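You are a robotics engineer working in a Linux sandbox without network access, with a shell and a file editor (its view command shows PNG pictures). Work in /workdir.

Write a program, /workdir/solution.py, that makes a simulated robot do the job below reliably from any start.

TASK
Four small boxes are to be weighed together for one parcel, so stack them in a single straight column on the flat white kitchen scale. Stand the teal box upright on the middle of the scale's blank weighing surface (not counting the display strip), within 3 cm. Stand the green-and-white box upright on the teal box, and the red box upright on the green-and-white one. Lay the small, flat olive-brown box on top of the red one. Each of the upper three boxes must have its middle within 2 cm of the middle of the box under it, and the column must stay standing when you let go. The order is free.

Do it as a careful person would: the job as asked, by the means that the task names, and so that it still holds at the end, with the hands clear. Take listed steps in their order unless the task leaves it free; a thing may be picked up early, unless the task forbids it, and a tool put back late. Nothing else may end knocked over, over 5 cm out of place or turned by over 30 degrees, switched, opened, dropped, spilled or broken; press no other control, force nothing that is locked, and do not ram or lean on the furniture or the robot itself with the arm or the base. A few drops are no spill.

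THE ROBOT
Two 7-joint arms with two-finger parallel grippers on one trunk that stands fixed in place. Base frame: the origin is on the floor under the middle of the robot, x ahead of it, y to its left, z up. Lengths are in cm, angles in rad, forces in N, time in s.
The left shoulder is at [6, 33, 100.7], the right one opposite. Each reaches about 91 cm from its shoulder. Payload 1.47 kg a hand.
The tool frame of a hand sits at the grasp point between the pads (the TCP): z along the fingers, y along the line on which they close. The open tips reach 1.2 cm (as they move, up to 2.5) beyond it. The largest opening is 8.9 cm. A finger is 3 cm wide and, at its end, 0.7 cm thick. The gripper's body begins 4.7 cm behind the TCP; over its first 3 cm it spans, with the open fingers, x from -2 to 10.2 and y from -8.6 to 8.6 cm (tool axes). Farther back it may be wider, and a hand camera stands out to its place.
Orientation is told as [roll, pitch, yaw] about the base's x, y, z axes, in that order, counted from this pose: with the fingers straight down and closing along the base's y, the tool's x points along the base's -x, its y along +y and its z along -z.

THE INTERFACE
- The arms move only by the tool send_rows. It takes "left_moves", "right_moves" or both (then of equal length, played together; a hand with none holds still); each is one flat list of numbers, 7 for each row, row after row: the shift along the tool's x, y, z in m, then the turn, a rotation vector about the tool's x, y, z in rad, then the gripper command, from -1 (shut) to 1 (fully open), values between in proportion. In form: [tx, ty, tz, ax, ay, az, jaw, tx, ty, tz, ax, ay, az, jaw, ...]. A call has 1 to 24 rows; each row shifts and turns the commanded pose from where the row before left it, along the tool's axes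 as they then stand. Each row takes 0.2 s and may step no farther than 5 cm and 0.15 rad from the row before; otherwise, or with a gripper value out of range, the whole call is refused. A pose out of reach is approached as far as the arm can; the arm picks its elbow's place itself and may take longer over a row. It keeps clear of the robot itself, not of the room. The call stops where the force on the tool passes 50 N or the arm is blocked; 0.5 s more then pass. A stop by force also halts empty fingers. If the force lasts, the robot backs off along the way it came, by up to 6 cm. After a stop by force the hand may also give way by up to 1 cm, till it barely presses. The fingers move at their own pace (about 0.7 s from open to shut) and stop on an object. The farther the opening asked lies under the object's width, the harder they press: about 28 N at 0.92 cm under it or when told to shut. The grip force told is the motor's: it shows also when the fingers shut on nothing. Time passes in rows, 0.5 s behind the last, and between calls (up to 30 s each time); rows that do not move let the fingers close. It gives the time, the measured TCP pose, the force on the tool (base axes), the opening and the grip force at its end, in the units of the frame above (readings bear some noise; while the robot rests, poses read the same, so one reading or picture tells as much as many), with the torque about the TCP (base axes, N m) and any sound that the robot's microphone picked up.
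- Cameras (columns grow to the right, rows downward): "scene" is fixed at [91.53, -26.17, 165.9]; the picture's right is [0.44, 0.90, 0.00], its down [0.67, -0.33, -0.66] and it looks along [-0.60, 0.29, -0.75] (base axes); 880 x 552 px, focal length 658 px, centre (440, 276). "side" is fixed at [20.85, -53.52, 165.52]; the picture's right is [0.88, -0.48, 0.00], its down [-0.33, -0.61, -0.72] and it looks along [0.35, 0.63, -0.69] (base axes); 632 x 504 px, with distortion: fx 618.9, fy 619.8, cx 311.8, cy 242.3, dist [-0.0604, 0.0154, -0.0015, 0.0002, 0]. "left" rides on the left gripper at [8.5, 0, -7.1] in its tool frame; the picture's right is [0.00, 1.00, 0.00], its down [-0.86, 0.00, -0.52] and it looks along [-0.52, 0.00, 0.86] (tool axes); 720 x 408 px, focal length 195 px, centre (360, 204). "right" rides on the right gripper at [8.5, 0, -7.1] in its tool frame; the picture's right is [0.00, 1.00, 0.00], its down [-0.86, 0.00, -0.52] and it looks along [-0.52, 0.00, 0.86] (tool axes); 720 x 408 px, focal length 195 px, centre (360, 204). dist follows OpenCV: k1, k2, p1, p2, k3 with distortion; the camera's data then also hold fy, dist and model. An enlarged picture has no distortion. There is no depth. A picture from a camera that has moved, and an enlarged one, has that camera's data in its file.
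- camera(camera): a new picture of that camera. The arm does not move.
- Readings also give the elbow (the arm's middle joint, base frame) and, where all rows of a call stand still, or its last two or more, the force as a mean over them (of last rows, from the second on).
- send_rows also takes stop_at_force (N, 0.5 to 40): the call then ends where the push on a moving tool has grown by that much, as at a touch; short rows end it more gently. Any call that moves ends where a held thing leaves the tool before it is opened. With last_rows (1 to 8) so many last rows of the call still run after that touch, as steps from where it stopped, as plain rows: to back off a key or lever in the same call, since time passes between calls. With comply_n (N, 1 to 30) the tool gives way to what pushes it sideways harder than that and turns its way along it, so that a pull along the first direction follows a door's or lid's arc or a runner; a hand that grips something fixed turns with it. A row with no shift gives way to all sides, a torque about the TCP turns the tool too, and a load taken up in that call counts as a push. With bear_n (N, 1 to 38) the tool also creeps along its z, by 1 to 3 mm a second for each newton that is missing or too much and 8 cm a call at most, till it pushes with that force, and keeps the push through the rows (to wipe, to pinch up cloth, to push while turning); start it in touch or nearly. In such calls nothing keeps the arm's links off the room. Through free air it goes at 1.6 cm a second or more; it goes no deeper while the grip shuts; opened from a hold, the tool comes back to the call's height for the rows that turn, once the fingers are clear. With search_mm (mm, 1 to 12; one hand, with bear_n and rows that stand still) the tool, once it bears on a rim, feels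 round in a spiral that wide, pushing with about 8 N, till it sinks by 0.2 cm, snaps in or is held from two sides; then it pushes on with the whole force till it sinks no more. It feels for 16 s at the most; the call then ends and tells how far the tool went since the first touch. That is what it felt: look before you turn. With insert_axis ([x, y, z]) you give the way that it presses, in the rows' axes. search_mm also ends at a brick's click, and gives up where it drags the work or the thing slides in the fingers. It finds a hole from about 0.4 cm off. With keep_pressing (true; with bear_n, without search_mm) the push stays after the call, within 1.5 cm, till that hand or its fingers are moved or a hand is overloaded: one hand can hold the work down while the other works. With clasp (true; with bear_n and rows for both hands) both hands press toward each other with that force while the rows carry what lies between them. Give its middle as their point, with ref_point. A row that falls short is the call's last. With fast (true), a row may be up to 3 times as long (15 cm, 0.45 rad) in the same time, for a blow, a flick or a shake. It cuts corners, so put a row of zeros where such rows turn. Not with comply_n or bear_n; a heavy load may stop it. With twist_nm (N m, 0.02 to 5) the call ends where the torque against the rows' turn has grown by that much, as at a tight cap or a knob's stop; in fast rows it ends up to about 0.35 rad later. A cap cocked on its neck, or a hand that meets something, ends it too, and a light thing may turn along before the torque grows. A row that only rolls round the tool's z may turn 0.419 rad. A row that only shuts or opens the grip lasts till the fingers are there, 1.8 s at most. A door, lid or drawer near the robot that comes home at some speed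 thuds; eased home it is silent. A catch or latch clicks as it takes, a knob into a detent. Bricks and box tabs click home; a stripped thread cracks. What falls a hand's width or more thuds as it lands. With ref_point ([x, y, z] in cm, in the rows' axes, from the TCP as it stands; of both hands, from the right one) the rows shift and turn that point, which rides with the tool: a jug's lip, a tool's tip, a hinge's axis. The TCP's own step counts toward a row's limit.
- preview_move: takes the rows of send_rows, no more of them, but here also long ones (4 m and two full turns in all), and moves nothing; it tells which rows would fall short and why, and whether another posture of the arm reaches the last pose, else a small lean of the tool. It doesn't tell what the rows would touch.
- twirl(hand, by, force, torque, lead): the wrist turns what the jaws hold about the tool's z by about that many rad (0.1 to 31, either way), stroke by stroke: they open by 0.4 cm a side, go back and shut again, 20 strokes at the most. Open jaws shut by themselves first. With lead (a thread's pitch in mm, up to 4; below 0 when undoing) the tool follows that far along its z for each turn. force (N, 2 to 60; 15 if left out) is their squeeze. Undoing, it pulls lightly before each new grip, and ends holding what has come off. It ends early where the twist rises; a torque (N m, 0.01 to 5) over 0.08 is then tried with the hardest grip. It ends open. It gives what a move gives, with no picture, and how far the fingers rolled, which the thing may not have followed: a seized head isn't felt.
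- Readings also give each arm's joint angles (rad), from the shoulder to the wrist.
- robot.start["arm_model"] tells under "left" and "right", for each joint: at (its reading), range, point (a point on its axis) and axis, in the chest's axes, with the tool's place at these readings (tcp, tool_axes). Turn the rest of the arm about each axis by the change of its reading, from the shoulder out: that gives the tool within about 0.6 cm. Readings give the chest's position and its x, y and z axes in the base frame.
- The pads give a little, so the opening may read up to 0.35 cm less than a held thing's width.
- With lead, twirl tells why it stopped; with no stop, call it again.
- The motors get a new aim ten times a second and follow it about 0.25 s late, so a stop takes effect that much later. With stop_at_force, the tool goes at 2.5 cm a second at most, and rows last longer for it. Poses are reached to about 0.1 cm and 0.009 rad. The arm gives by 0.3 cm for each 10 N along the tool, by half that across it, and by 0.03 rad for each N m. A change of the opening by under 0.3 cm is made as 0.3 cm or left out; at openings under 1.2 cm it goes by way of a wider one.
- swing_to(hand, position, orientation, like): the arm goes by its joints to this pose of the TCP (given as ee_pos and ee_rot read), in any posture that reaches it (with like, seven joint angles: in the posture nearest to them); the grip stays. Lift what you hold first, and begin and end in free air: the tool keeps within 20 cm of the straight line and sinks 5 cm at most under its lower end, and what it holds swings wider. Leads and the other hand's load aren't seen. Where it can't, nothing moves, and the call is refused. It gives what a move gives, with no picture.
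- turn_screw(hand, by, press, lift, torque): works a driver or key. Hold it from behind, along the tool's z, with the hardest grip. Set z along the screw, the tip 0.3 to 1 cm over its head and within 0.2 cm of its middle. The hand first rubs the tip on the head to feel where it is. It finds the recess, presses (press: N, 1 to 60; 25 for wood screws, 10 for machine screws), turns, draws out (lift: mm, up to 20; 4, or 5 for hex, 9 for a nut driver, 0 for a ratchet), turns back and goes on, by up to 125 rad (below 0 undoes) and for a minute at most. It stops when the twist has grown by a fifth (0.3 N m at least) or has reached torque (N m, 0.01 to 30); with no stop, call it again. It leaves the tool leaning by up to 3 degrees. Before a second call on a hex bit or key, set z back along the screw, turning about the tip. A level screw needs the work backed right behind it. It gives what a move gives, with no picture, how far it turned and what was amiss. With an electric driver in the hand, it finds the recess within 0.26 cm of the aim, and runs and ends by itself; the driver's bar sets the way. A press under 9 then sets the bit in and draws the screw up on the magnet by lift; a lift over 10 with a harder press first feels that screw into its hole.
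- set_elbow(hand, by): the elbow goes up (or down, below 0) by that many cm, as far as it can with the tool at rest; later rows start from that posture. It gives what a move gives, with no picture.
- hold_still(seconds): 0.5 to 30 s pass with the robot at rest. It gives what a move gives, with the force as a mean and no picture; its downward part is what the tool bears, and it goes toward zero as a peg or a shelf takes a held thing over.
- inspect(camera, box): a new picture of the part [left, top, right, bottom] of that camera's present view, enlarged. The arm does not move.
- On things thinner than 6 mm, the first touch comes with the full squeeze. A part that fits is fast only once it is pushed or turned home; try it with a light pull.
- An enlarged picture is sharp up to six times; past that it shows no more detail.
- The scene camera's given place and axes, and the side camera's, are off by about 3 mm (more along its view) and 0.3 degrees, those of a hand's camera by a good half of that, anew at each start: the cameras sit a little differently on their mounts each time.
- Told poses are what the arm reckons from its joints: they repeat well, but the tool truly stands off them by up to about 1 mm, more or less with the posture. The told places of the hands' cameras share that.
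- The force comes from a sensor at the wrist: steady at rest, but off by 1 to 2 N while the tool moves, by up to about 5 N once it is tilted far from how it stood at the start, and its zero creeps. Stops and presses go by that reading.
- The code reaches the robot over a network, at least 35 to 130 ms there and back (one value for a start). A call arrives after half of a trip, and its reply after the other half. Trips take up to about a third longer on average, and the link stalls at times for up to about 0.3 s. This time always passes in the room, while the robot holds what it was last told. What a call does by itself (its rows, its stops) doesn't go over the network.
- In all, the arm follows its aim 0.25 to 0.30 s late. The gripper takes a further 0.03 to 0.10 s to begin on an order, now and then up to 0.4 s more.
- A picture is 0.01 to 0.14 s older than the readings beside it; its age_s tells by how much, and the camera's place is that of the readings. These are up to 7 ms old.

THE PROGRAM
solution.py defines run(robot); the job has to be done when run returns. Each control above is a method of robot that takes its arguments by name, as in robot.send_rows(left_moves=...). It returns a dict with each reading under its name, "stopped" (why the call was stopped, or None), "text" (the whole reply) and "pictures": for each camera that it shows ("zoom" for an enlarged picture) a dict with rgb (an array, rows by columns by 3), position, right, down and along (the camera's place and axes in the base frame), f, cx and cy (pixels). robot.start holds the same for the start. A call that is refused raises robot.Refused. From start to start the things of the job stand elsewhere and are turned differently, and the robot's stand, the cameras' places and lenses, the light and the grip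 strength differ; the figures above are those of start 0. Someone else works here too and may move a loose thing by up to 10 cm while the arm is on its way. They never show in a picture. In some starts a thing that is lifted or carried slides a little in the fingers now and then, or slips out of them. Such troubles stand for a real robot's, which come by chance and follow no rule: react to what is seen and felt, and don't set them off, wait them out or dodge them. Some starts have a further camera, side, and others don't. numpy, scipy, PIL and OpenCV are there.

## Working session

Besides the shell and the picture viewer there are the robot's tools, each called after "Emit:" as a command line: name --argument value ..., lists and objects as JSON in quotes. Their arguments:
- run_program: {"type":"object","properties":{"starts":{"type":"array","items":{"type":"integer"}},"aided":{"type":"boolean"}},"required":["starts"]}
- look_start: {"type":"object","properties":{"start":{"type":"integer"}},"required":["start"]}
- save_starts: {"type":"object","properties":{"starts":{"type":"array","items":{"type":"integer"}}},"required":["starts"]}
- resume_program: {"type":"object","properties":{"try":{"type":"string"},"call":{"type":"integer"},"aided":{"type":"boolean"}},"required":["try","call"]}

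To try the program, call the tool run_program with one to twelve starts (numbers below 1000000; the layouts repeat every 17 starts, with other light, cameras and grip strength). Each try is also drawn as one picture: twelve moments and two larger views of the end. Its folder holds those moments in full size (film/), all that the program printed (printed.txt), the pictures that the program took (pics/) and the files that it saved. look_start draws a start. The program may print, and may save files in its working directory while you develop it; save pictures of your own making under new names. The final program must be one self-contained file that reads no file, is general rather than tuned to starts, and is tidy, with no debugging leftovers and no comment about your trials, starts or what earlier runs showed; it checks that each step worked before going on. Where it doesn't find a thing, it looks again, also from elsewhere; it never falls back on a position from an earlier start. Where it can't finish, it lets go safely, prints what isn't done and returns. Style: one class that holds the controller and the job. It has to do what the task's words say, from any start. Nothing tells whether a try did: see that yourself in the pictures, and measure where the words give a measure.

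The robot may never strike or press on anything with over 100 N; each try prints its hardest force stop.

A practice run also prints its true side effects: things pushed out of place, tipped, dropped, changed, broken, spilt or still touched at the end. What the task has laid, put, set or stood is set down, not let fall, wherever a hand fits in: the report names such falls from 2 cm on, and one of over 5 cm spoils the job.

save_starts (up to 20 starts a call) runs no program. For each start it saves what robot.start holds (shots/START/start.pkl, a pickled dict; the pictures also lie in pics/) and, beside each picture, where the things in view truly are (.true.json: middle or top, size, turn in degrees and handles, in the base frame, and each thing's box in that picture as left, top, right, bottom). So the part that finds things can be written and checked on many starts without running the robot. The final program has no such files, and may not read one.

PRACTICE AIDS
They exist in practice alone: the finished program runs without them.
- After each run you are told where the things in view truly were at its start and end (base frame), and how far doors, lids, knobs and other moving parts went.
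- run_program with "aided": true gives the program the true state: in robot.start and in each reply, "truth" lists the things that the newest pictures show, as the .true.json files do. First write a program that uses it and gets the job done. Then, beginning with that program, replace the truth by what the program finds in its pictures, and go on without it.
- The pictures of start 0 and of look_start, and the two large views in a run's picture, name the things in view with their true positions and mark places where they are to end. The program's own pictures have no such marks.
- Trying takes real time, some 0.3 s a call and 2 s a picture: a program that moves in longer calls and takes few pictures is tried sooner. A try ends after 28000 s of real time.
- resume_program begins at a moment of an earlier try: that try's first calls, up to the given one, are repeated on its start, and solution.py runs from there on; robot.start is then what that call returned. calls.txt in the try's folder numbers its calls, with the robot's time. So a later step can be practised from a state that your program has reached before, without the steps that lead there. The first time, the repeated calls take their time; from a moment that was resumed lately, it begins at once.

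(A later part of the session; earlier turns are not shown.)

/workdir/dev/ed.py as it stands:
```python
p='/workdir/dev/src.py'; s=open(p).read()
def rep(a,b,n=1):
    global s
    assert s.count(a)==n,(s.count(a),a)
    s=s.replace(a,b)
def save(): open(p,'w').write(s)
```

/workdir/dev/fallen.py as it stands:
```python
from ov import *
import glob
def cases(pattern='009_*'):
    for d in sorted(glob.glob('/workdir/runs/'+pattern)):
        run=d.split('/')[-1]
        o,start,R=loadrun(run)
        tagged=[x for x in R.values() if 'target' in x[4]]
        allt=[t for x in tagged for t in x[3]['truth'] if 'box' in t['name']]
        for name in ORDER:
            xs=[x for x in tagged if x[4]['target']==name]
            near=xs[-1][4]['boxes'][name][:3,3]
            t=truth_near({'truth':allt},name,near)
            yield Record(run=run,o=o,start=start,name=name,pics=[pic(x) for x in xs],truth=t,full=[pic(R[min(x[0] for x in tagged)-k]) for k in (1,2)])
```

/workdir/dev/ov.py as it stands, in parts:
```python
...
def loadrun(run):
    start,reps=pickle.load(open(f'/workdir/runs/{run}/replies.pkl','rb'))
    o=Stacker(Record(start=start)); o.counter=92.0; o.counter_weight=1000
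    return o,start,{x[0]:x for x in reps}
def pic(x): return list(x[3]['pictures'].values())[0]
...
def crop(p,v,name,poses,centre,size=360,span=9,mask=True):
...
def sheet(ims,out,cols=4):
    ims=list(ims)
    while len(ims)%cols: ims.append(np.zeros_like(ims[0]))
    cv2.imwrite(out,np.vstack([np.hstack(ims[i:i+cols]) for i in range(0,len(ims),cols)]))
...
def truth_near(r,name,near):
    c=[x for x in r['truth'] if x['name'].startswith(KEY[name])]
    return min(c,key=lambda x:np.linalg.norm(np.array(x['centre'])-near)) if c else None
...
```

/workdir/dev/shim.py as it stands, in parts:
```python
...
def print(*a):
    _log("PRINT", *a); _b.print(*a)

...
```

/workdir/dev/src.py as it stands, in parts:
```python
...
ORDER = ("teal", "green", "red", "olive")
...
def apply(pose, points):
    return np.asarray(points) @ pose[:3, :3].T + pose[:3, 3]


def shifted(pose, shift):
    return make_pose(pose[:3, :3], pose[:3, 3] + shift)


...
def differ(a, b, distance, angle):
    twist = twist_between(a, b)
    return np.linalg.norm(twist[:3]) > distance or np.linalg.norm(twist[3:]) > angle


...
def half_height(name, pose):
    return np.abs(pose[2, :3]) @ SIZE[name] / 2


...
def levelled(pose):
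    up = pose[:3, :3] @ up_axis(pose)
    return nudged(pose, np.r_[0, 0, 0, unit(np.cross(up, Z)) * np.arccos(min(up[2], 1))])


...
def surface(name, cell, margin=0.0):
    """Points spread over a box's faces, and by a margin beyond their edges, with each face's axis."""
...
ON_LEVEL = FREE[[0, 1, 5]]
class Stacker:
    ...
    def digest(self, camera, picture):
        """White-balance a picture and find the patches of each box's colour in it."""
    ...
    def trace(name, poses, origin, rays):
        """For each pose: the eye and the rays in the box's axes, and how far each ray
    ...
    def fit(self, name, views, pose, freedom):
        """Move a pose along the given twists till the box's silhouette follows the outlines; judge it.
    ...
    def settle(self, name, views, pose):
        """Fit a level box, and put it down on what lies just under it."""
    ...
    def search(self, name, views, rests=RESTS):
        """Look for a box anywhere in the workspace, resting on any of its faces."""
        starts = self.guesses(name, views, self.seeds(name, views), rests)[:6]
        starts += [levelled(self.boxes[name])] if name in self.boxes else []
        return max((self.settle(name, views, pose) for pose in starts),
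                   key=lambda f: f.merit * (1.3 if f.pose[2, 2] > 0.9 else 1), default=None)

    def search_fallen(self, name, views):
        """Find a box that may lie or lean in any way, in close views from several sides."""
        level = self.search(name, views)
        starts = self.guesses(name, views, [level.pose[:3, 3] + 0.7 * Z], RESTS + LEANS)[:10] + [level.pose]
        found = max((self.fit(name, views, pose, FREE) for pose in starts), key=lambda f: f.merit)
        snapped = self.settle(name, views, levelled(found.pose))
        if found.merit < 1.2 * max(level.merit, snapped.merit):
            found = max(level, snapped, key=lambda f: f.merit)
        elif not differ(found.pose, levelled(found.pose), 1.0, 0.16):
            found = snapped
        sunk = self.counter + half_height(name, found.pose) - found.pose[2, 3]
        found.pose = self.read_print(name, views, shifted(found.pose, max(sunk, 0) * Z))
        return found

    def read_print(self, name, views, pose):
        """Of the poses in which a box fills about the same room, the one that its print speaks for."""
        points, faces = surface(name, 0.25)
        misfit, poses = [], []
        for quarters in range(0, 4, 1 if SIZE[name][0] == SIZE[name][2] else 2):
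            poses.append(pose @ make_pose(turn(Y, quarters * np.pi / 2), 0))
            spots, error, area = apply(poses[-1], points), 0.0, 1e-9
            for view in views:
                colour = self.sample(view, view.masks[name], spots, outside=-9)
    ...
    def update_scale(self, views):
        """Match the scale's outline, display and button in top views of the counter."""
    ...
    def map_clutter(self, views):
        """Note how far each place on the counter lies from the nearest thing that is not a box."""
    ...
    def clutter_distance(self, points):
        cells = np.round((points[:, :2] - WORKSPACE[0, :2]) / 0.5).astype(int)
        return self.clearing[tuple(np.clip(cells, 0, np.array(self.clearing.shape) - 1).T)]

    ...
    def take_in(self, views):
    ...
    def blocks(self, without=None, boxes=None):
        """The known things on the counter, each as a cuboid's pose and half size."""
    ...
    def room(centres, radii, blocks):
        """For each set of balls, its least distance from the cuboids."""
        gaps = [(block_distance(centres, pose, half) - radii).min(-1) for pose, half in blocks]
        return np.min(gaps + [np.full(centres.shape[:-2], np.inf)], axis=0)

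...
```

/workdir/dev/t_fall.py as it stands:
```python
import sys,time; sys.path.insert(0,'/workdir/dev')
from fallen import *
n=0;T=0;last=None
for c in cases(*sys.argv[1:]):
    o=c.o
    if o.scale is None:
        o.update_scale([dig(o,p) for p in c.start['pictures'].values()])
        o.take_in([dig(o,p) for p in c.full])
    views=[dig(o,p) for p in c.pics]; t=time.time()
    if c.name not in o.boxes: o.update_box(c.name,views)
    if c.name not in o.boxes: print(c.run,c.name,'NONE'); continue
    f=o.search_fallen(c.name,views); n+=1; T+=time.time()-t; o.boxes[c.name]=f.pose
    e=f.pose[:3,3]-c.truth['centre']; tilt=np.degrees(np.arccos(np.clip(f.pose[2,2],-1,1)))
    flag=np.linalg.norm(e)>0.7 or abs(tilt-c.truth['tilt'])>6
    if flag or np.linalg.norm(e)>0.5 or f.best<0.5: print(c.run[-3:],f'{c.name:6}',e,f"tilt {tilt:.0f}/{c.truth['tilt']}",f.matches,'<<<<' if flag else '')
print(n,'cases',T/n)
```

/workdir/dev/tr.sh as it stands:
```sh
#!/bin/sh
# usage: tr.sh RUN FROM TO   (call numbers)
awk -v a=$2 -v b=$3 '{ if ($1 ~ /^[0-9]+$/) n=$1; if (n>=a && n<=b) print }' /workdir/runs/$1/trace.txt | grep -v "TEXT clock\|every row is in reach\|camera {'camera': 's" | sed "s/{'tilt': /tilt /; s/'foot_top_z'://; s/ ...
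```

Emit:
run_program --starts '[5,7,8,9,10,11]' --aided true

```text
start 5: the program ran to its end; ended at 177 s after 110 calls; force stops 0; side effects: none; picture: runs/011_start5/film.png
truly, at the start (base frame, cm): jar lid box middle [52.6, 2.3, 95.7], turned -90.0 degrees; kitchen scale pan top [55.2, -14.0, 93.8], turned 90.0 degrees; jelly powder box middle [65.2, 1.4, 95.5], turned -90.0 degrees; jelly powder box middle [68.0, 19.5, 95.5], turned 0.0 degrees; toothpick box middle [54.5, 20.6, 93.2], turned -90.0 degrees; kitchen scale middle [57.0, -14.0, 92.9], turned 90.0 degrees; kitchen scale tare button middle [65.6, -8.5, 93.9], slid to -0.0 (shut 0.0, open 0.2)
truly, at the end (base frame, cm): jar lid box middle [55.4, -14.1, 97.5], turned 135.0 degrees; kitchen scale pan top [55.2, -14.0, 93.8], turned 90.0 degrees; jelly powder box middle [55.2, -14.0, 104.8], turned -45.0 degrees; jelly powder box middle [55.1, -13.8, 111.8], turned -45.0 degrees; toothpick box middle [55.1, -13.7, 116.5], turned -45.0 degrees; dinner bun middle [54.1, 93.9, 94.5]; chilled dough ball middle [60.0, 50.0, 95.2], turned -90.0 degrees; dinner bun middle [53.8, 103.9, 94.3]; baking sheet middle [60.0, 99.0, 93.0], turned 0.0 degrees; pastry board middle [60.0, 43.0, 92.8], turned -88.0 degrees; dinner bun middle [66.0, 94.5, 94.2]; chilled dough ball middle [62.0, 43.5, 95.2], turned -90.0 degrees
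truly, parts that move: kitchen scale tare button slides from 0 (shut) to 2 (open) mm: -0 at the start, -0 to -0 on the way, -0 at the end
Done: the four boxes stand in one column on the scale.
clock 176.8 calls 110

start 7: the program ran to its end; ended at 181 s after 110 calls; force stops 0; side effects: none; picture: runs/011_start7/film.png
truly, at the start (base frame, cm): jar lid box middle [41.8, -2.0, 95.7], turned -90.0 degrees; kitchen scale pan top [50.2, -19.0, 93.8], turned 90.0 degrees; jelly powder box middle [58.4, 3.0, 95.5], turned -90.0 degrees; jelly powder box middle [62.0, 16.5, 95.5], turned 0.0 degrees; toothpick box middle [53.0, 15.6, 93.2], turned -90.0 degrees; chilled dough ball middle [55.0, 32.0, 95.2], turned -90.0 degrees; chilled dough ball middle [57.0, 38.5, 95.2], turned -90.0 degrees; pastry board middle [55.0, 38.0, 92.8], turned -88.0 degrees; kitchen scale middle [52.0, -19.0, 92.9], turned 90.0 degrees; chilled dough ball middle [55.0, 45.0, 95.2], turned -90.0 degrees
truly, at the end (base frame, cm): jar lid box middle [50.3, -19.0, 97.5], turned -180.0 degrees; kitchen scale pan top [50.2, -19.0, 93.8], turned 90.0 degrees; jelly powder box middle [50.3, -19.0, 104.8], turned -180.0 degrees; jelly powder box middle [49.9, -19.0, 111.8], turned 0.0 degrees; toothpick box middle [49.3, -19.0, 116.5], turned 0.0 degrees; teaspoon middle [45.0, 60.0, 92.3], turned -20.0 degrees; dinner bun middle [49.2, 88.9, 94.5]; dinner bun middle [48.8, 98.9, 94.3]; baking sheet middle [55.0, 94.0, 93.0], turned 0.0 degrees; dinner bun middle [61.0, 89.5, 94.2]; chilled dough ball middle [55.0, 45.0, 95.2], turned -90.0 degrees; dinner bun middle [60.9, 99.1, 94.4]; pastry board middle [55.0, 38.0, 92.8], turned -88.0 degrees; chilled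 dough ball middle [57.0, 38.5, 95.2], turned -90.0 degrees
truly, parts that move: kitchen scale tare button slides from 0 (shut) to 2 (open) mm: -0 at the start, -0 to -0 on the way, -0 at the end
Done: the four boxes stand in one column on the scale.
clock 180.7 calls 110

start 8: the program ran to its end; ended at 195 s after 114 calls; force stops 0; side effects: none; picture: runs/011_start8/film.png
truly, at the start (base frame, cm): jar lid box middle [42.9, 10.5, 95.7], turned -90.0 degrees; kitchen scale pan top [55.2, -19.0, 93.8], turned 90.0 degrees; jelly powder box middle [58.8, -3.6, 95.5], turned -90.0 degrees; jelly powder box middle [68.8, 14.6, 95.5], turned 0.0 degrees; toothpick box middle [53.7, 16.7, 93.2], turned -90.0 degrees; kitchen scale middle [57.0, -19.0, 92.9], turned 90.0 degrees; chilled dough ball middle [60.0, 32.0, 95.2], turned -90.0 degrees; stirring spoon middle [48.5, 36.0, 160.3], turned 170.0 degrees; pastry board middle [60.0, 38.0, 92.8], turned -88.0 degrees; chilled dough ball middle [62.0, 38.5, 95.2], turned -90.0 degrees; kitchen scale tare button middle [65.6, -13.5, 93.9], slid to -0.0 (shut 0.0, open 0.2); chilled dough ball middle [60.0, 45.0, 95.2], turned -90.0 degrees
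truly, at the end (base frame, cm): jar lid box middle [55.4, -18.7, 97.5], turned 134.0 degrees; kitchen scale pan top [55.2, -19.0, 93.8], turned 90.0 degrees; jelly powder box middle [55.4, -18.7, 104.8], turned 134.0 degrees; jelly powder box middle [55.1, -18.8, 111.8], turned -46.0 degrees; toothpick box middle [55.2, -18.9, 116.5], turned 134.0 degrees; teaspoon middle [50.0, 60.0, 92.3], turned -20.0 degrees; dinner bun middle [54.2, 88.9, 94.5]; dinner bun middle [53.8, 98.9, 94.3]; baking sheet middle [60.0, 94.0, 93.0], turned 0.0 degrees; dinner bun middle [66.0, 89.5, 94.2]; chilled dough ball middle [60.0, 45.0, 95.2], turned -90.0 degrees; dinner bun middle [65.9, 99.1, 94.4]
truly, parts that move: kitchen scale tare button slides from 0 (shut) to 2 (open) mm: -0 at the start, -0 to -0 on the way, -0 at the end
Done: the four boxes stand in one column on the scale.
clock 194.6 calls 114

start 9: the program ran to its end; ended at 231 s after 159 calls; force stops 0; side effects: none; picture: runs/011_start9/film.png
truly, at the start (base frame, cm): jar lid box middle [37.2, -17.5, 95.7], turned -90.0 degrees; kitchen scale pan top [50.2, -19.0, 93.8], turned 90.0 degrees; jelly powder box middle [64.4, 1.6, 95.5], turned -90.0 degrees; jelly powder box middle [59.2, 17.7, 95.5], turned 0.0 degrees; toothpick box middle [42.7, 10.5, 93.2], turned -90.0 degrees; kitchen scale middle [52.0, -19.0, 92.9], turned 90.0 degrees; kitchen scale tare button middle [60.6, -13.5, 93.9], slid to -0.0 (shut 0.0, open 0.2); chilled dough ball middle [55.0, 32.0, 95.2], turned -90.0 degrees; chilled dough ball middle [57.0, 38.5, 95.2], turned -90.0 degrees; pastry board middle [55.0, 38.0, 92.8], turned -88.0 degrees
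truly, at the end (base frame, cm): jar lid box middle [50.3, -19.0, 97.5], turned -180.0 degrees; jelly powder box middle [50.1, -19.0, 104.8], turned 180.0 degrees; jelly powder box middle [50.0, -19.1, 111.8], turned 0.0 degrees; toothpick box middle [50.1, -19.1, 116.5], turned 0.0 degrees; teaspoon middle [45.0, 60.0, 92.3], turned -20.0 degrees; dinner bun middle [49.2, 88.9, 94.5]; dinner bun middle [48.8, 98.9, 94.3]; baking sheet middle [55.0, 94.0, 93.0], turned 0.0 degrees; dinner bun middle [61.0, 89.5, 94.2]; chilled dough ball middle [55.0, 45.0, 95.2], turned -90.0 degrees; dinner bun middle [60.9, 99.1, 94.4]; pastry board middle [55.0, 38.0, 92.8], turned -88.0 degrees; chilled dough ball middle [57.0, 38.5, 95.2], turned -90.0 degrees
truly, parts that move: kitchen scale tare button slides from 0 (shut) to 2 (open) mm: -0 at the start, -0 to -0 on the way, -0 at the end
The olive box or the column is not as it was last seen; planning again.
The olive box has slipped out of the fingers.
Done: the four boxes stand in one column on the scale.
clock 231.3 calls 159

start 10: the program ran to its end; ended at 214 s after 131 calls; force stops 0; side effects: none; picture: runs/011_start10/film.png
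truly, at the start (base frame, cm): jar lid box middle [68.7, 11.6, 95.7], turned -90.0 degrees; kitchen scale pan top [50.2, -9.0, 93.8], turned 90.0 degrees; jelly powder box middle [70.8, 21.1, 95.5], turned -90.0 degrees; jelly powder box middle [57.5, 28.1, 95.5], turned 0.0 degrees; toothpick box middle [48.2, 8.7, 93.2], turned -90.0 degrees; chilled dough ball middle [55.0, 42.0, 95.2], turned -90.0 degrees; pastry board middle [55.0, 48.0, 92.8], turned -88.0 degrees; chilled dough ball middle [57.0, 48.5, 95.2], turned -90.0 degrees; stirring spoon middle [43.5, 46.0, 160.3], turned 170.0 degrees; chilled dough ball middle [55.0, 55.0, 95.2], turned -90.0 degrees
truly, at the end (base frame, cm): jar lid box middle [50.2, -9.1, 97.5], turned 0.0 degrees; kitchen scale pan top [50.2, -9.0, 93.8], turned 90.0 degrees; jelly powder box middle [50.0, -9.1, 104.8], turned 0.0 degrees; jelly powder box middle [49.7, -9.1, 111.8], turned 0.0 degrees; toothpick box middle [49.6, -9.0, 116.5], turned 0.0 degrees; teaspoon middle [45.0, 70.0, 92.3], turned -20.0 degrees; chilled dough ball middle [55.0, 55.0, 95.2], turned -90.0 degrees; dinner bun middle [49.2, 98.9, 94.5]; pastry board middle [55.0, 48.0, 92.8], turned -88.0 degrees; chilled dough ball middle [57.0, 48.5, 95.2], turned -90.0 degrees; chilled dough ball middle [55.0, 42.0, 95.2], turned -90.0 degrees; dinner bun middle [61.0, 99.5, 94.2]; baking sheet middle [55.0, 104.0, 93.0], turned 0.0 degrees; dinner bun middle [48.8, 108.9, 94.3]
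truly, parts that move: kitchen scale tare button slides from 0 (shut) to 2 (open) mm: -0 at the start, -0 to -0 on the way, -0 at the end
The teal box or the column is not as it was last seen; planning again.
Done: the four boxes stand in one column on the scale.
clock 213.3 calls 131

start 11: the program ran to its end; ended at 172 s after 108 calls; force stops 0; side effects: none; picture: runs/011_start11/film.png
truly, at the start (base frame, cm): jar lid box middle [38.3, 3.8, 95.7], turned -90.0 degrees; kitchen scale pan top [50.2, -14.0, 93.8], turned 90.0 degrees; jelly powder box middle [56.7, 0.1, 95.5], turned -90.0 degrees; jelly powder box middle [61.8, 12.6, 95.5], turned 0.0 degrees; toothpick box middle [49.2, 16.2, 93.2], turned -90.0 degrees; chilled dough ball middle [55.0, 37.0, 95.2], turned -90.0 degrees; kitchen scale middle [52.0, -14.0, 92.9], turned 90.0 degrees; chilled dough ball middle [57.0, 43.5, 95.2], turned -90.0 degrees; pastry board middle [55.0, 43.0, 92.8], turned -88.0 degrees; kitchen scale tare button middle [60.6, -8.5, 93.9], slid to -0.0 (shut 0.0, open 0.2)
truly, at the end (base frame, cm): jar lid box middle [50.3, -14.0, 97.5], turned 179.0 degrees; kitchen scale pan top [50.2, -14.0, 93.8], turned 90.0 degrees; jelly powder box middle [50.2, -13.9, 104.8], turned 179.0 degrees; jelly powder box middle [49.9, -13.9, 111.8], turned -1.0 degrees; toothpick box middle [49.7, -14.0, 116.5], turned -1.0 degrees; teaspoon middle [45.0, 65.0, 92.3], turned -20.0 degrees; dinner bun middle [49.2, 93.9, 94.5]; chilled dough ball middle [55.0, 50.0, 95.2], turned -90.0 degrees; baking sheet middle [55.0, 99.0, 93.0], turned 0.0 degrees; pastry board middle [55.0, 43.0, 92.8], turned -88.0 degrees; chilled dough ball middle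 [57.0, 43.5, 95.2], turned -90.0 degrees; chilled dough ball middle [55.0, 37.0, 95.2], turned -90.0 degrees
truly, parts that move: kitchen scale tare button slides from 0 (shut) to 2 (open) mm: -0 at the start, -0 to -0 on the way, -0 at the end
Done: the four boxes stand in one column on the scale.
clock 172.3 calls 108
```

```bash
cd /workdir; grep -h "set_elbow\|swing_to\|REFUSED\|short" runs/011_start*/trace.txt | cut -c1-210 | head -40; grep -ho "q\[.*sag[-0-9]*" runs/011_start*/trace.txt | sed 's/[][q]/ /g; s/sag//' | awk '{ if ($1>1.6||$1<-1.6) f++; if ($4>5) s++; n++ } END {print n, f, s}'; grep "MOVE\|PRINT\|EXAMINE \|WRONG" runs/011_start9/trace.txt | cut -c1-200; sh dev/tr.sh 011_start7 1 45 170
```

```text
25 set_elbow left 0 {'hand': 'left', 'by': 7.45833719572326} t=45.1 [ 62.48  17.04 107.45] [ 0.    0.   -1.57] [0.  0.  0.1] 8.88 0.1 q[ 0.7  0.5 -0.6] sag1  
129 set_elbow left 0 {'hand': 'left', 'by': 5.956871400765891} t=213.3 [ 31.95  71.93 105.59] [0.   0.   2.54] [ 0.4 -0.6  0.2] 7.12 0.1 q[ 0.4 -0.2 -1.3] sag0  
106 set_elbow left 0 {'hand': 'left', 'by': 5.89927150253051} t=172.3 [ 31.95  71.96 105.77] [0.   0.   2.54] [-0.3  0.3 -0.1] 7.12 0.1 q[ 0.5 -0.2 -1.3] sag1  
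30 set_elbow right 0 {'hand': 'right', 'by': 10.695495970557602} t=60.1 [ 31.79 -71.88 105.64] [-0.   -0.   -2.54] [ 0.5  0.5 -0.2] 6.61 0.0 q[ 0.4 -0.2 -1.3] sag0  
108 set_elbow left 0 {'hand': 'left', 'by': 5.893124088157563} t=176.8 [ 31.77  71.72 105.7 ] [-0.    0.    2.54] [ 0.2  0.2 -0.5] 7.07 0.0 q[ 0.4 -0.2 -1.3] sag0  
108 set_elbow left 0 {'hand': 'left', 'by': 6.782622215329297} t=180.7 [ 31.92  71.93 105.89] [ 0.   -0.    2.54] [-0.3 -0.4  0. ] 7.07 0.1 q[ 0.4 -0.2 -1.3] sag0  
55 set_elbow right 0 {'hand': 'right', 'by': 7.098359029271393} t=102.3 [ 32.08 -71.91 105.73] [-0.    0.   -2.54] [0.  0.2 0.2] 5.61 0.1 q[ 0.4 -0.2 -1.3] sag0  
112 set_elbow right 0 {'hand': 'right', 'by': 9.698359029271387} t=194.6 [ 31.75 -71.96 105.67] [ 0.   -0.   -2.54] [-0.3 -0.1  0. ] 7.17 0.0 q[ 0.5 -0.2 -1.3] sag1  
157 set_elbow left 0 {'hand': 'left', 'by': 8.574242707282366} t=231.3 [ 31.82  71.97 105.62] [0.   0.   2.54] [-0.4 -0.6 -0.4] 7.05 0.1 q[ 0.5 -0.2 -1.3] sag1  
344  14
  MOVE teal right lean 0 w 4.0 d 4.9 open 6.6 rel 6.6 cost 0.3 stack [ 50.33 -19.    97.21] up[0. 0. 1.] yaw180 cpu 9.6
  MOVE green right lean 24 w 3.0 d 5.0 open 5.6 rel 5.6 cost 1.0 stack [ 50.39 -19.   104.62] up[0. 0. 1.] yaw-180 cpu 0.6
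  MOVE red right lean 32 w 3.0 d 5.1 open 5.6 rel 5.6 cost 1.4 stack [ 50.28 -19.06 111.79] up[0. 0. 1.] yaw180 cpu 0.6
  MOVE olive right lean 12 w 4.5 d 1.9 open 7.1 rel 7.1 cost 1.0 stack [ 50.07 -19.12 116.6 ] up[-0.  0.  1.] yaw-0 cpu 0.8
  MOVED olive
PRINT The olive box or the column is not as it was last seen; planning again.
  EXAMINE [48.58 15.31 93.3 ]
     olive [48.57 15.17 94.02] up[-0.04 -0.28  0.96] yaw-90  WRONG true [48.7, 15.0, 93.2] yaw -89.0 tilt 0
  MOVE olive left lean 38 w 4.5 d 1.9 open 7.1 rel 7.1 cost 2.4 stack [ 50.07 -19.12 116.6 ] up[-0.  0.  1.] yaw-0 cpu 0.7
PRINT The olive box has slipped out of the fingers.
  MOVED olive
  EXAMINE [47.51 15.42 93.3 ]
     olive [47.34 15.45 93.94] up[-0.05 -0.21  0.98] yaw-80  WRONG true [47.5, 15.4, 93.2] yaw -79.0 tilt 0
  MOVE olive left lean 37 w 4.5 d 1.9 open 7.1 rel 7.1 cost 2.4 stack [ 50.07 -19.12 116.6 ] up[-0.  0.  1.] yaw-0 cpu 0.6
PRINT Done: the four boxes stand in one column on the scale.
2 left 22 {} t=17.5 [ 31.94  72.02 105.67] [0.   0.   2.54] [ 0.3  0.  -0.3] 8.88 0.0 q[-0.1 -0.1 -0.9] sag0  
  MOVE teal right lean 0 w 4.0 d 4.9 open 6.6 rel 6.6 cost 0.0 stack [ 50.   -19.    97.17] up[0. 0. 1.] yaw0 cpu 10.5
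4 right 1 {} t=18.9 [ 30.8   -8.82 127.67] [0. 0. 0.] [-0.2 -0.1  0. ] 6.59 0.0 q[ 0.7 -0.2  0.1] sag-0  
6 right 14 {} t=22.5 [ 41.79  -2.   103.04] [ 0.    0.   -1.57] [ 0.1 -0.4  0.3] 6.59 0.0 q[ 0.6 -0.   0.2] sag0  
7 camera {'camera': 'right'} t=None
  SEEN counter 91.62 scale [ 50. -19.] unseen  unsettled  built 0
10 right 3 {} t=25.8 [ 41.68  -2.32 103.05] [ 0.    0.   -1.57] [ 0.1  0.  -0.3] 6.59 0.1 q[ 0.5 -0.   0.2] sag0  
11 right 17 {F: 4.0} t=29.9 [41.72 -2.25 96.57] [ 0.   -0.   -1.57] [0.2 0.  0. ] 6.59 0.0 q[0.5 0.  0.2] sag-0  
12 camera {'camera': 'right'} t=None
13 right 1 {} t=31.8 [41.71 -2.25 96.68] [ 0.    0.   -1.57] [0.5 0.7 1.9] 3.92 20.2 q[0.5 0.  0.2] sag-0  
14 right 7 {} t=33.8 [ 41.68  -2.29 104.21] [ 0.    0.   -1.57] [ 0.2 -0.1 -0.8] 3.92 19.6 q[ 0.5 -0.   0.2] sag0  
16 right 14 {} t=37.5 [ 50.06 -18.99 104.19] [ 0.   -0.    3.14] [ 0.1  0.  -0.6] 3.92 20.2 q[ 0.3 -0.1 -0. ] sag-0  
17 camera {'camera': 'right'} t=None
  SEEN counter 91.64 scale [ 50. -19.] unseen  unsettled  built 0
     green [58.2   2.89 95.14] up[0. 0. 1.] yaw90
     red [61.74 16.57 95.14] up[0. 0. 1.] yaw-180
     olive [53.29 15.82 92.89] up[0. 0. 1.] yaw-89
20 right 2 {} t=40.0 [ 50.05 -18.96 104.19] [ 0.   -0.   -3.14] [ 0.  -0.1 -0.7] 3.92 19.8 q[ 0.3 -0.1  0. ] sag-0  
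21 right 24 {F: 2.5} t=45.4 [ 50.11 -18.97 100.57] [ 0.   -0.   -3.14] [ 0.   0.2 -0.7] 3.89 20.5 q[ 0.3 -0.   0. ] sag0  
22 right 24 {F: 2.5} t=49.3 [ 50.07 -19.01  98.5 ] [ 0.   -0.   -3.14] [-0.2  0.2  0.4] 3.92 20.0 q[ 0.3 -0.   0. ] sag-0 STOP stopped in row 17 (right hand): the force o
23 right 1 {} t=50.3 [ 50.07 -19.01  98.5 ] [ 0.   -0.   -3.14] [0.1 0.1 0. ] 6.64 0.0 q[ 0.3 -0.   0. ] sag-0  
24 right 7 {} t=52.4 [ 50.03 -19.04 105.06] [ 0.    0.   -3.14] [ 0.2  0.2 -0.1] 6.64 0.1 q[ 0.3 -0.1  0. ] sag-0  
25 camera {'camera': 'right'} t=None
  SEEN counter 91.64 scale [ 50. -19.] unseen  unsettled  built 1
     teal [ 50.03 -19.01  97.19] up[ 0. -0.  1.] yaw0
  MOVE green right lean 12 w 3.0 d 4.9 open 5.6 rel 5.6 cost 0.3 stack [ 50.03 -19.01 104.44] up[-0. -0.  1.] yaw0 cpu 0.6
29 right 1 {} t=56.1 [ 50.03 -19.04 105.03] [ 0.   -0.   -3.14] [ 0.1  0.3 -0.1] 5.64 0.1 q[ 0.3 -0.1  0. ] sag-0  
31 right 14 {} t=59.8 [ 58.2    2.64 103.11] [ 0.    0.21 -1.57] [ 0.  -0.1 -0.3] 5.64 0.0 q[0.4 0.5 0.2] sag0  
32 camera {'camera': 'right'} t=None
  SEEN counter 91.64 scale [ 50. -19.] unseen  unsettled  built 1
35 right 2 {} t=62.8 [ 58.32   2.49 103.05] [ 0.    0.21 -1.57] [-0.3  0.1 -0.3] 5.64 0.1 q[0.4 0.5 0.2] sag0  
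36 right 17 {F: 4.0} t=66.9 [58.33  2.53 96.52] [ 0.    0.21 -1.57] [-0.3 -0.3 -0.5] 5.64 0.0 q[0.4 0.5 0.2] sag0  
37 camera {'camera': 'right'} t=None
38 right 1 {} t=68.7 [58.34  2.52 96.52] [ 0.    0.21 -1.57] [-0.2 -0.3 -0.6] 2.92 19.7 q[0.4 0.5 0.2] sag0  
39 right 7 {} t=70.8 [ 58.28   2.57 103.94] [ 0.    0.21 -1.57] [-0.2  0.  -1.5] 2.92 19.7 q[0.4 0.5 0.2] sag0  
41 right 16 {} t=74.9 [ 49.72 -19.03 110.93] [0.   0.21 3.14] [ 0.3  0.8 -0.2] 2.92 20.4 q[ 0.2 -0.2  0.1] sag0  
42 camera {'camera': 'right'} t=None
  SEEN counter 91.70 scale [ 50. -19.] unseen  unsettled  built 1
     teal [ 50.03 -19.01  97.25] up[ 0. -0.  1.] yaw0
     red [61.74 16.57 95.2 ] up[0. 0. 1.] yaw-180
     olive [53.29 15.82 92.95] up[0. 0. 1.] yaw-89
45 right 2 {} t=77.5 [ 49.74 -19.01 110.91] [0.   0.21 3.14] [ 0.5  0.7 -0.4] 2.92 20.1 q[ 0.2 -0.2  0.1] sag0  
```

View /workdir/runs/011_start9/film.png

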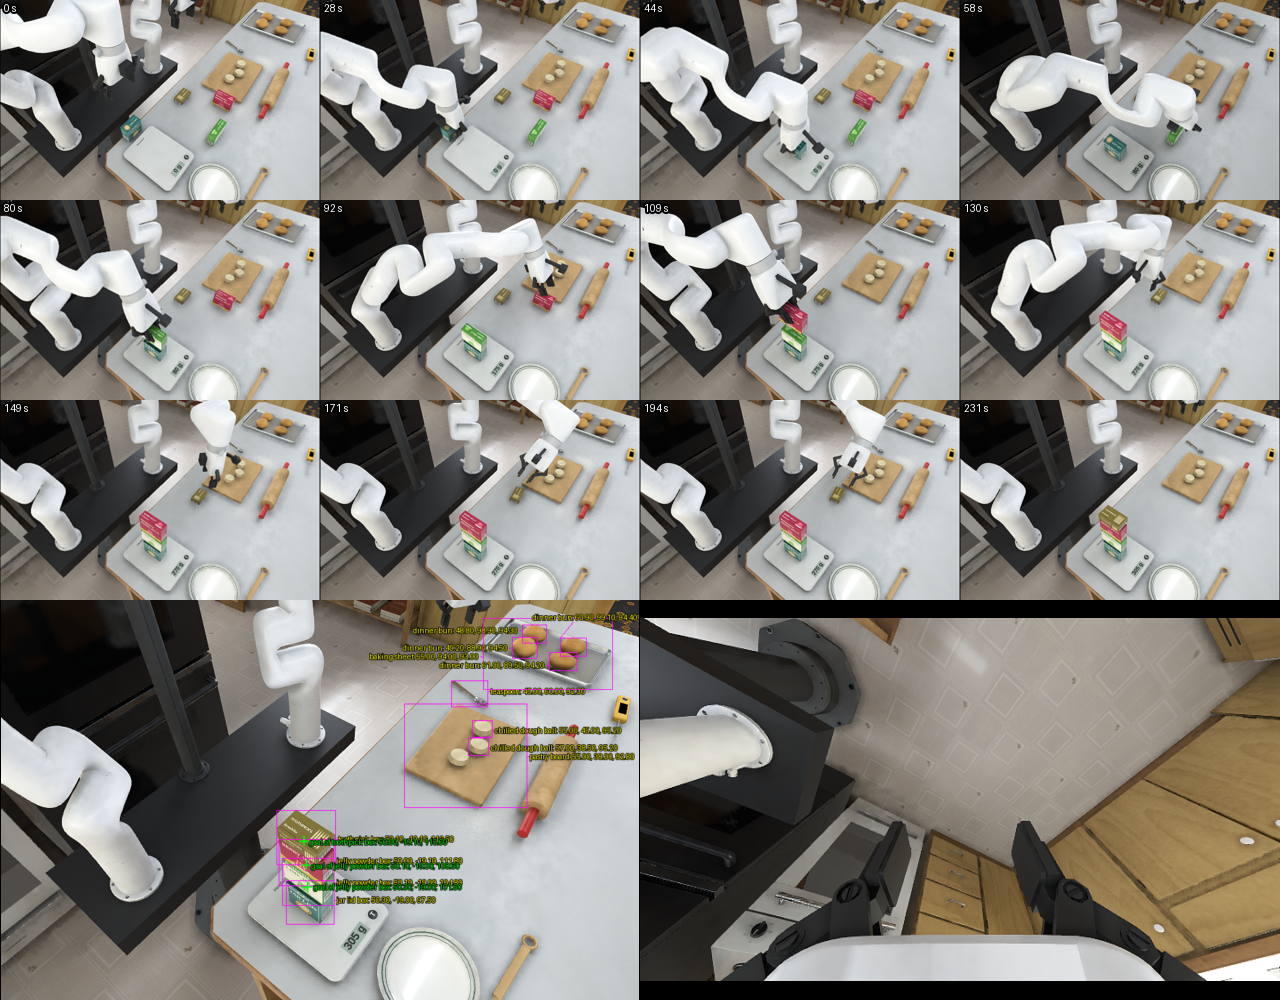

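```bash
cd /workdir; grep -n "camera\|inspect\|EXAMINE\|PRINT" runs/011_start9/trace.txt | sed -n '/EXAMINE/,$p' | cut -c1-70 | head -16; grep -B8 "slipped out" runs/011_start9/trace.txt | cut -c1-200
cat > dev/t_ex.py <<'E'
import sys; sys.path.insert(0,'/workdir/dev')
from ov import *
def examines(run):
    lines=open(f'/workdir/runs/{run}/trace.txt').read().split('\n'); cur=None
    for l in lines:
        if l.startswith('  EXAMINE '): cur=[]; place=np.array(l.split('[')[1].strip(']').split(),float)
        elif l.startswith('  EXAMINED'): yield place,cur; cur=None
        elif cur is not None and l.split()[1:2] in (['camera'],['inspect']): cur.append(int(l.split()[0]))
if __name__=='__main__':
  ims=[]
  for run in sys.argv[1:]:
    o,start,R=loadrun(run)
    for place,g in examines(run):
        st=R[g[-1]][4]; views=[o.digest(R[n][2]['camera'],pic(R[n])) for n in g]
        o.boxes=dict(st['boxes']); o.scale=st['scale']; o.counter=st['counter']; o.load=None
        o.map_clutter([o.digest(*x) for x in start['pictures'].items()]) if False else None
        name=min(ORDER,key=lambda n:np.linalg.norm(o.boxes[n][:3,3]-place))
        o.take_in(views); lv=o.search(name,views); f=o.search_fallen(name,views)
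        t=truth_near({'truth':[x for n in g for x in R[n][3].get('truth') or []]},name,f.pose[:3,3])
        print(run,g,name,'level',lv.pose[:3,3],'%.0f'%lv.merit,lv.matches,'final',f.pose[:3,3],f.pose[2,:3],'%.0f'%f.merit,f.matches,'true',t and (t['centre'],t['tilt']))
        ims+=([crop(pic(R[n]),v,name,[(f.pose,(0,255,255)),(lv.pose,(0,0,255))],f.pose[:3,3],size=330,span=7) for n,v in zip(g,views)]+[np.zeros((330,330,3),np.uint8)]*3)[:4]
  sheet(ims,'/workdir/dev/m1.png',4)
E
python3 dev/t_ex.py 011_start9
```

```text
128:  EXAMINE [48.58 15.31 93.3 ]
132:92 inspect {'camera': 'scene', 'box': [375, 159, 717, 374]} t=None
133:93 inspect {'camera': 'side', 'box': [268, 251, 539, 466]} t=None
136:96 camera {'camera': 'left'} t=None
139:99 camera {'camera': 'left'} t=None
141:  EXAMINED counter 92.05 scale [ 50.33 -18.67] unseen {'teal', 'gr
148:104 camera {'camera': 'left'} t=None
149:105 camera {'camera': 'scene'} t=None
150:106 camera {'camera': 'side'} t=None
155:109 camera {'camera': 'left'} t=None
161:PRINT The olive box has slipped out of the fingers.
163:115 camera {'camera': 'left'} t=None
164:116 camera {'camera': 'scene'} t=None
165:117 camera {'camera': 'side'} t=None
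169:  EXAMINE [47.51 15.42 93.3 ]
172:120 inspect {'camera': 'scene', 'box': [370, 156, 711, 370]} t=Non
108 send_rows left 20 {'stop_at_force': 4.0} t=165.0 [48.94 16.87 95.41] [0.34 0.63 1.8 ] [-0.5  0.2  0.3] 7.09 0.1 q[ 0.9  0.2 -0.9] sag0 STOP stopped in row 20 (left hand): the force on the tool cha
    TEXT clock: 165.0 | left_ee_pos: [48.94, 16.87, 95.41] | left_ee_rot: [0.344, 0.628, 1.802] | left_contact_force: [-0.5, 0.2, 0.3] | left_ft_torque: [0.0, -0.07, 0.04] | left_gripper_width: 7.09 |
109 camera {'camera': 'left'} t=None
110 send_rows left 1 {} t=166.0 [48.94 16.87 95.45] [0.35 0.63 1.8 ] [0.1 0.3 1.3] 4.84 20.6 q[ 0.9  0.2 -0.9] sag0  
111 send_rows left 8 {} t=168.2 [ 48.99  16.88 103.84] [0.34 0.63 1.8 ] [ 0.   0.1 -0.5] 4.2 2.5 q[ 0.9  0.  -0.9] sag-0  
112 preview_move every row is in reach
113 send_rows left 24 {} t=169.3 [ 49.03  16.79 103.8 ] [0.34 0.63 1.8 ] [-0.4 -0.1 -0.4] 3.68 0.0 q[ 0.9  0.  -0.9] sag-0 STOP stopped in row 1 (left hand): the held thing left the tool; the commande
    TEXT clock: 169.3 | left_ee_pos: [49.03, 16.79, 103.8] | left_ee_rot: [0.344, 0.627, 1.803] | left_contact_force: [-0.4, -0.1, -0.4] | left_ft_torque: [-0.03, -0.04, 0.02] | left_gripper_width: 3.
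PRINT The olive box has slipped out of the fingers.
011_start9 [92, 93, 96, 99] olive level [48.9  15.32 93.3 ] 160 [0.99 0.99 0.98 1.  ] final [48.54 15.18 93.91] [-0.02 -0.26  0.97] 197 [0.93 1.   1.   0.99] true ([48.7, 15.0, 93.2], 0)
011_start9 [120, 121, 125, 128] olive level [47.68 15.59 93.3 ] 161 [0.99 1.   0.99 1.  ] final [47.34 15.45 93.94] [-0.05 -0.21  0.98] 205 [0.93 0.99 0.99 0.99] true ([47.5, 15.4, 93.2], 0)
```

View /workdir/dev/m1.png

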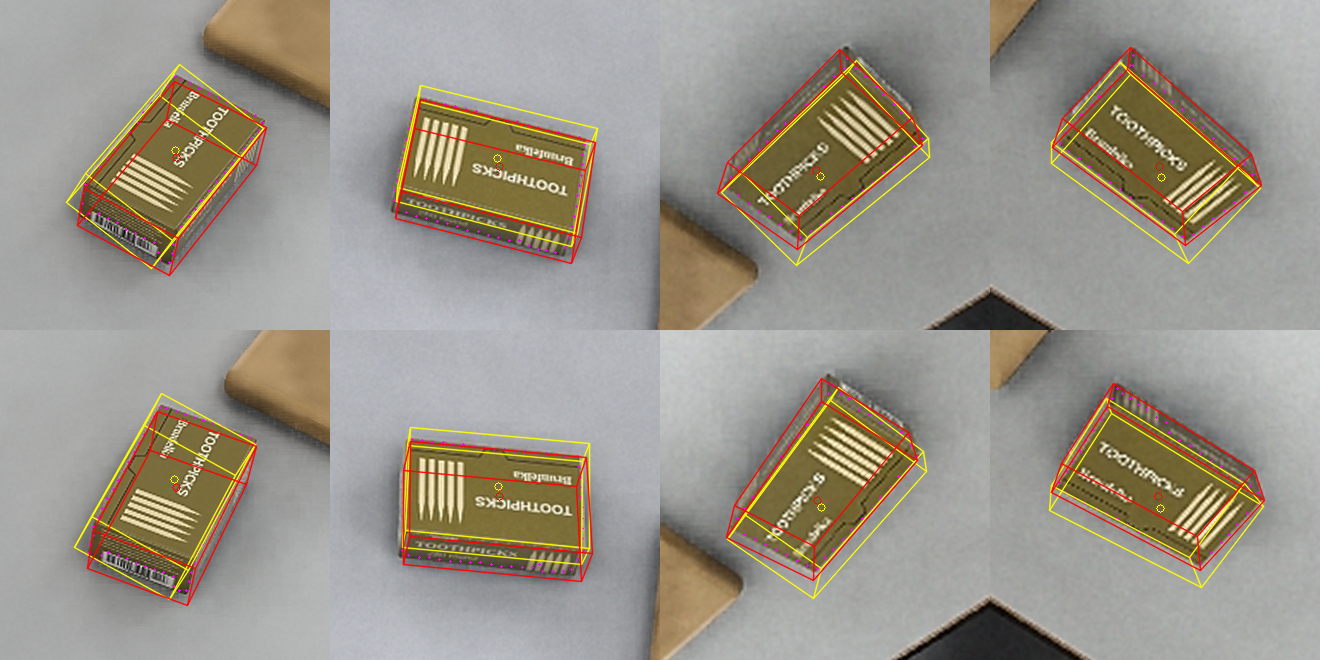

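```bash
cd /workdir; python3 - <<'E'
import sys; sys.path.insert(0,'dev')
from ed import *
rep('''        snapped = self.settle(name, views, levelled(found.pose))
        if found.merit < 1.2 * max(level.merit, snapped.merit):
            found = max(level, snapped, key=lambda f: f.merit)
        elif not differ(found.pose, levelled(found.pose), 1.0, 0.16):
            found = snapped
        sunk = self.counter + half_height(name, found.pose) - found.pose[2, 3]
        found.pose = self.read_print(name, views, shifted(found.pose, max(sunk, 0) * Z))
        return found
''','''        snapped = self.settle(name, views, levelled(found.pose))
        if not differ(found.pose, levelled(found.pose), 1.0, 0.16):
            found = snapped if found.merit > 1.2 * level.merit else max(level, snapped, key=lambda f: f.merit)
        else:
            sunk = self.counter + half_height(name, found.pose) - found.pose[2, 3]
            found = self.fit(name, views, shifted(found.pose, max(sunk, 0) * Z), ON_LEVEL)
            self.dbg=(found.merit/max(level.merit,snapped.merit),self.propped(name, found.pose),sunk)
            found.merit /= 1.15 if self.propped(name, found.pose) else 1.6
            found = max(level, snapped, found, key=lambda f: f.merit)
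        found.pose = self.read_print(name, views, found.pose)
        return found

    def propped(self, name, pose):
        """Whether there is anything that a tilted box could lean on."""
        points = apply(pose, surface(name, 0.5)[0])
        return self.room(points, 0, self.blocks(name)) < 1.0 or self.clutter_distance(points).min() < 0.5
''')
save()
p='dev/t_fall.py'; s=open(p).read()
s=s.replace('''        o.update_scale([dig(o,p) for p in c.start['pictures'].values()])
''','''        sv=[dig(o,p) for p in c.start['pictures'].values()]; o.take_in(sv); o.map_clutter(sv)
''').replace("    f=o.search_fallen","    o.dbg=None; f=o.search_fallen").replace("if flag or","if o.dbg or flag or").replace("f.matches,","f.matches,o.dbg and np.array(o.dbg),")
open(p,'w').write(s)
p='dev/t_ex.py'; s=open(p).read()
s=s.replace('''    for place,g in examines(run):''','''    sv=[o.digest(*x) for x in start['pictures'].items()]; o.take_in(sv); o.map_clutter(sv)
    for place,g in examines(run):''').replace("        o.map_clutter([o.digest(*x) for x in start['pictures'].items()]) if False else None\n","        o.dbg=None\n").replace("'true',t","o.dbg and np.array(o.dbg),'true',t")
open(p,'w').write(s)
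E
(python3 dev/t_fall.py > dev/o1.txt 2>&1 &  python3 dev/t_ex.py 011_start9 011_start10 010_start1 010_start2 010_start3 010_start4 010_start5 > dev/o2.txt 2>&1; wait); cat dev/o1.txt dev/o2.txt | cut -c1-250
```

```text
101 green  [ 0.05  0.06 -0.01] tilt 22/22 [0.76 0.71 0.97 0.91] [2.02 1.   0.1 ] 
101 red    [ 7.16  4.41 -3.4 ] tilt 90/22 [0.76 0.92 0.82 0.9 ] None <<<<
102 olive  [-0.11 -0.23  0.05] tilt 0/0 [1. 1. 1. 1.] [ 0.96  1.   -1.08] 
103 teal   [ 0.13  0.24 -0.95] tilt 0/16 [0.67 0.95 0.48 0.89] [1.09 1.   0.87] <<<<
103 olive  [-0.05 -0.29  0.05] tilt 0/0 [0.85 0.98 0.98 0.93] [0.94 1.   0.62] 
104 olive  [-0.07  0.07  0.26] tilt 18/16 [0.99 0.99 1.   1.  ] [1.24 1.   0.6 ] 
105 teal   [-0.1  -0.12  0.15] tilt 90/90 [0.73 0.89 0.72 0.46] [1.38 1.   1.04] 
105 olive  [-0.34 -0.26  1.76] tilt 76/0 [0.59 0.92 0.19 0.99] [1.41 1.   1.24] <<<<
106 teal   [-0.25 -0.06 -0.4 ] tilt 10/14 [0.91 0.99 0.52 0.71] [ 1.58  1.   -1.59] 
109 teal   [-0.41  0.12  0.25] tilt 108/105 [0.82 0.78 0.67 0.6 ] [1.32 1.   0.61] 
109 green  [-0.24  0.15  0.21] tilt 105/105 [0.76 0.51 0.49 0.63] [1.39 1.   0.55] 
109 olive  [-0.11  0.2  -0.55] tilt 17/15 [0.9  0.9  0.89 0.9 ] [ 1.9   1.   -3.74] 
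111 red    [ 0.18  0.19 -0.05] tilt 90/96 [0.59 0.73 0.55 0.84] None <<<<
111 olive  [0.16 0.13 0.05] tilt 0/0 [0.95 0.95 0.99 0.69] [ 0.95  1.   -2.8 ] 
112 teal   [-0.07 -0.27  0.1 ] tilt 90/90 [0.68 0.94 0.67 0.71] [0.83 1.   1.34] 
112 green  [ 0.14 -0.11  0.04] tilt 45/45 [0.65 0.95 0.99 0.79] [ 4.58  1.   -0.03] 
112 red    [0.03 0.08 0.1 ] tilt 90/90 [0.85 0.95 0.93 0.83] [ 0.84  1.   -1.04] 
112 olive  [-0.1   0.06  0.05] tilt 0/0 [0.96 1.   0.98 0.99] [ 1.02  1.   -1.1 ] 
48 cases 1.135225902001063
011_start9 [92, 93, 96, 99] olive level [48.9  15.32 93.3 ] 160 [0.99 0.99 0.98 1.  ] final [48.9  15.32 93.3 ] [0. 0. 1.] 160 [0.99 0.99 0.98 1.  ] [1.09 0.   1.2 ] true ([48.7, 15.0, 93.2], 0)
011_start9 [120, 121, 125, 128] olive level [47.68 15.59 93.3 ] 161 [0.99 1.   0.99 1.  ] final [47.68 15.59 93.3 ] [0. 0. 1.] 161 [0.99 1.   0.99 1.  ] [1.06 0.   1.35] true ([47.5, 15.4, 93.2], 0)
011_start10 [16, 17, 21, 26] teal level [62.84 13.65 95.61] 130 [0.85 0.82 0.62 0.88] final [62.84 13.65 95.61] [-0.  0.  1.] 130 [0.85 0.82 0.62 0.88] None true ([62.9, 13.7, 95.7], 0)
010_start1 [15, 16, 19, 22] teal level [45.37 20.34 95.39] 215 [0.86 0.83 0.79 0.97] final [45.37 20.34 95.39] [-0.  0.  1.] 215 [0.86 0.83 0.79 0.97] None true ([45.6, 20.2, 95.7], 0)
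010_start2 [15, 16, 19, 22] teal level [44.4 14.3 95.5] 179 [0.84 0.97 0.75 0.82] final [44.4 14.3 95.5] [0. 0. 1.] 179 [0.84 0.97 0.75 0.82] None true ([44.7, 14.5, 95.7], 0)
010_start3 [23, 24, 28, 31] teal level [ 59.73 -21.75  97.28] 51 [0.   0.   0.86 0.94] final [ 59.73 -21.75  97.28] [0. 0. 1.] 51 [0.   0.   0.86 0.94] None true ([59.7, -21.6, 97.5], 0)
010_start3 [34, 35, 38, 42] teal level [ 59.65 -21.98  97.28] 98 [0.61 0.88 0.8  0.57] final [ 59.65 -21.98  97.28] [0. 0. 1.] 98 [0.61 0.88 0.8  0.57] None true ([59.7, -21.6, 97.5], 0)
010_start4 [100, 101, 105, 108] olive level [50.24 26.27 92.91] 159 [0.96 1.   1.   0.99] final [50.24 26.27 92.91] [0. 0. 1.] 159 [0.96 1.   1.   0.99] [1.08 0.   0.75] true ([50.5, 26.0, 93.2], 0)
010_start5 [91, 92, 98, 101] red level [ 59.81 -11.    95.11] 60 [0.92 0.27 0.76 0.71] final [ 59.71 -10.95  94.54] [0.1  0.97 0.24] 60 [0.98 0.26 0.74 0.78] [1.16 1.   0.31] true ([59.8, -11.0, 95.3], 90)
010_start5 [104, 105, 109, 113] red level [ 59.83 -11.14  95.11] 126 [0.93 0.28 0.99 0.8 ] final [ 59.83 -11.14  95.11] [0. 1. 0.] 126 [0.93 0.28 0.99 0.8 ] [ 1.01  1.   -0.71] true ([59.8, -11.0, 95.3], 90)
010_start5 [128, 129, 133, 137] green level [ 56.76 -17.07 104.61] 161 [0.78 0.75 0.79 0.92] final [ 56.76 -17.07 104.61] [0. 0. 1.] 161 [0.78 0.75 0.79 0.92] None true ([56.8, -17.1, 104.8], 0)
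010_start5 [172, 173, 177, 180] teal level [ 56.97 -17.44  97.37] 118 [0.74 0.61 0.98 0.79] final [ 56.97 -17.44  97.37] [0. 0. 1.] 118 [0.74 0.61 0.98 0.79] None true ([57.0, -17.3, 97.5], 0)
010_start5 [363, 364, 368, 371] red level [ 55.12 -14.17 111.66] 28 [0.85 0.71 0.   0.01] final [ 55.12 -14.17 111.66] [0. 0. 1.] 28 [0.85 0.71 0.   0.01] None true ([55.2, -14.2, 111.8], 0)
010_start5 [407, 408, 412, 415] teal level [ 55.3  -17.26  95.66] 129 [0.89 0.87 0.83 0.79] final [ 55.31 -17.26  95.66] [-0.  1.  0.] 128 [0.89 0.87 0.83 0.79] None true ([55.4, -17.3, 95.8], 90)
010_start5 [418, 419, 422, 426] red level [54.94  2.35 93.36] 208 [0.9  0.9  0.97 0.71] final [54.94  2.35 93.36] [0. 1. 0.] 208 [0.9  0.9  0.97 0.71] None true ([55.1, 2.4, 93.5], 90)
010_start5 [445, 446, 449, 452] teal level [ 55.37 -17.25  95.61] 128 [0.88 0.82 0.81 0.77] final [ 55.37 -17.25  95.61] [ 0.  1. -0.] 128 [0.88 0.82 0.81 0.77] None true ([55.4, -17.3, 95.8], 90)
```

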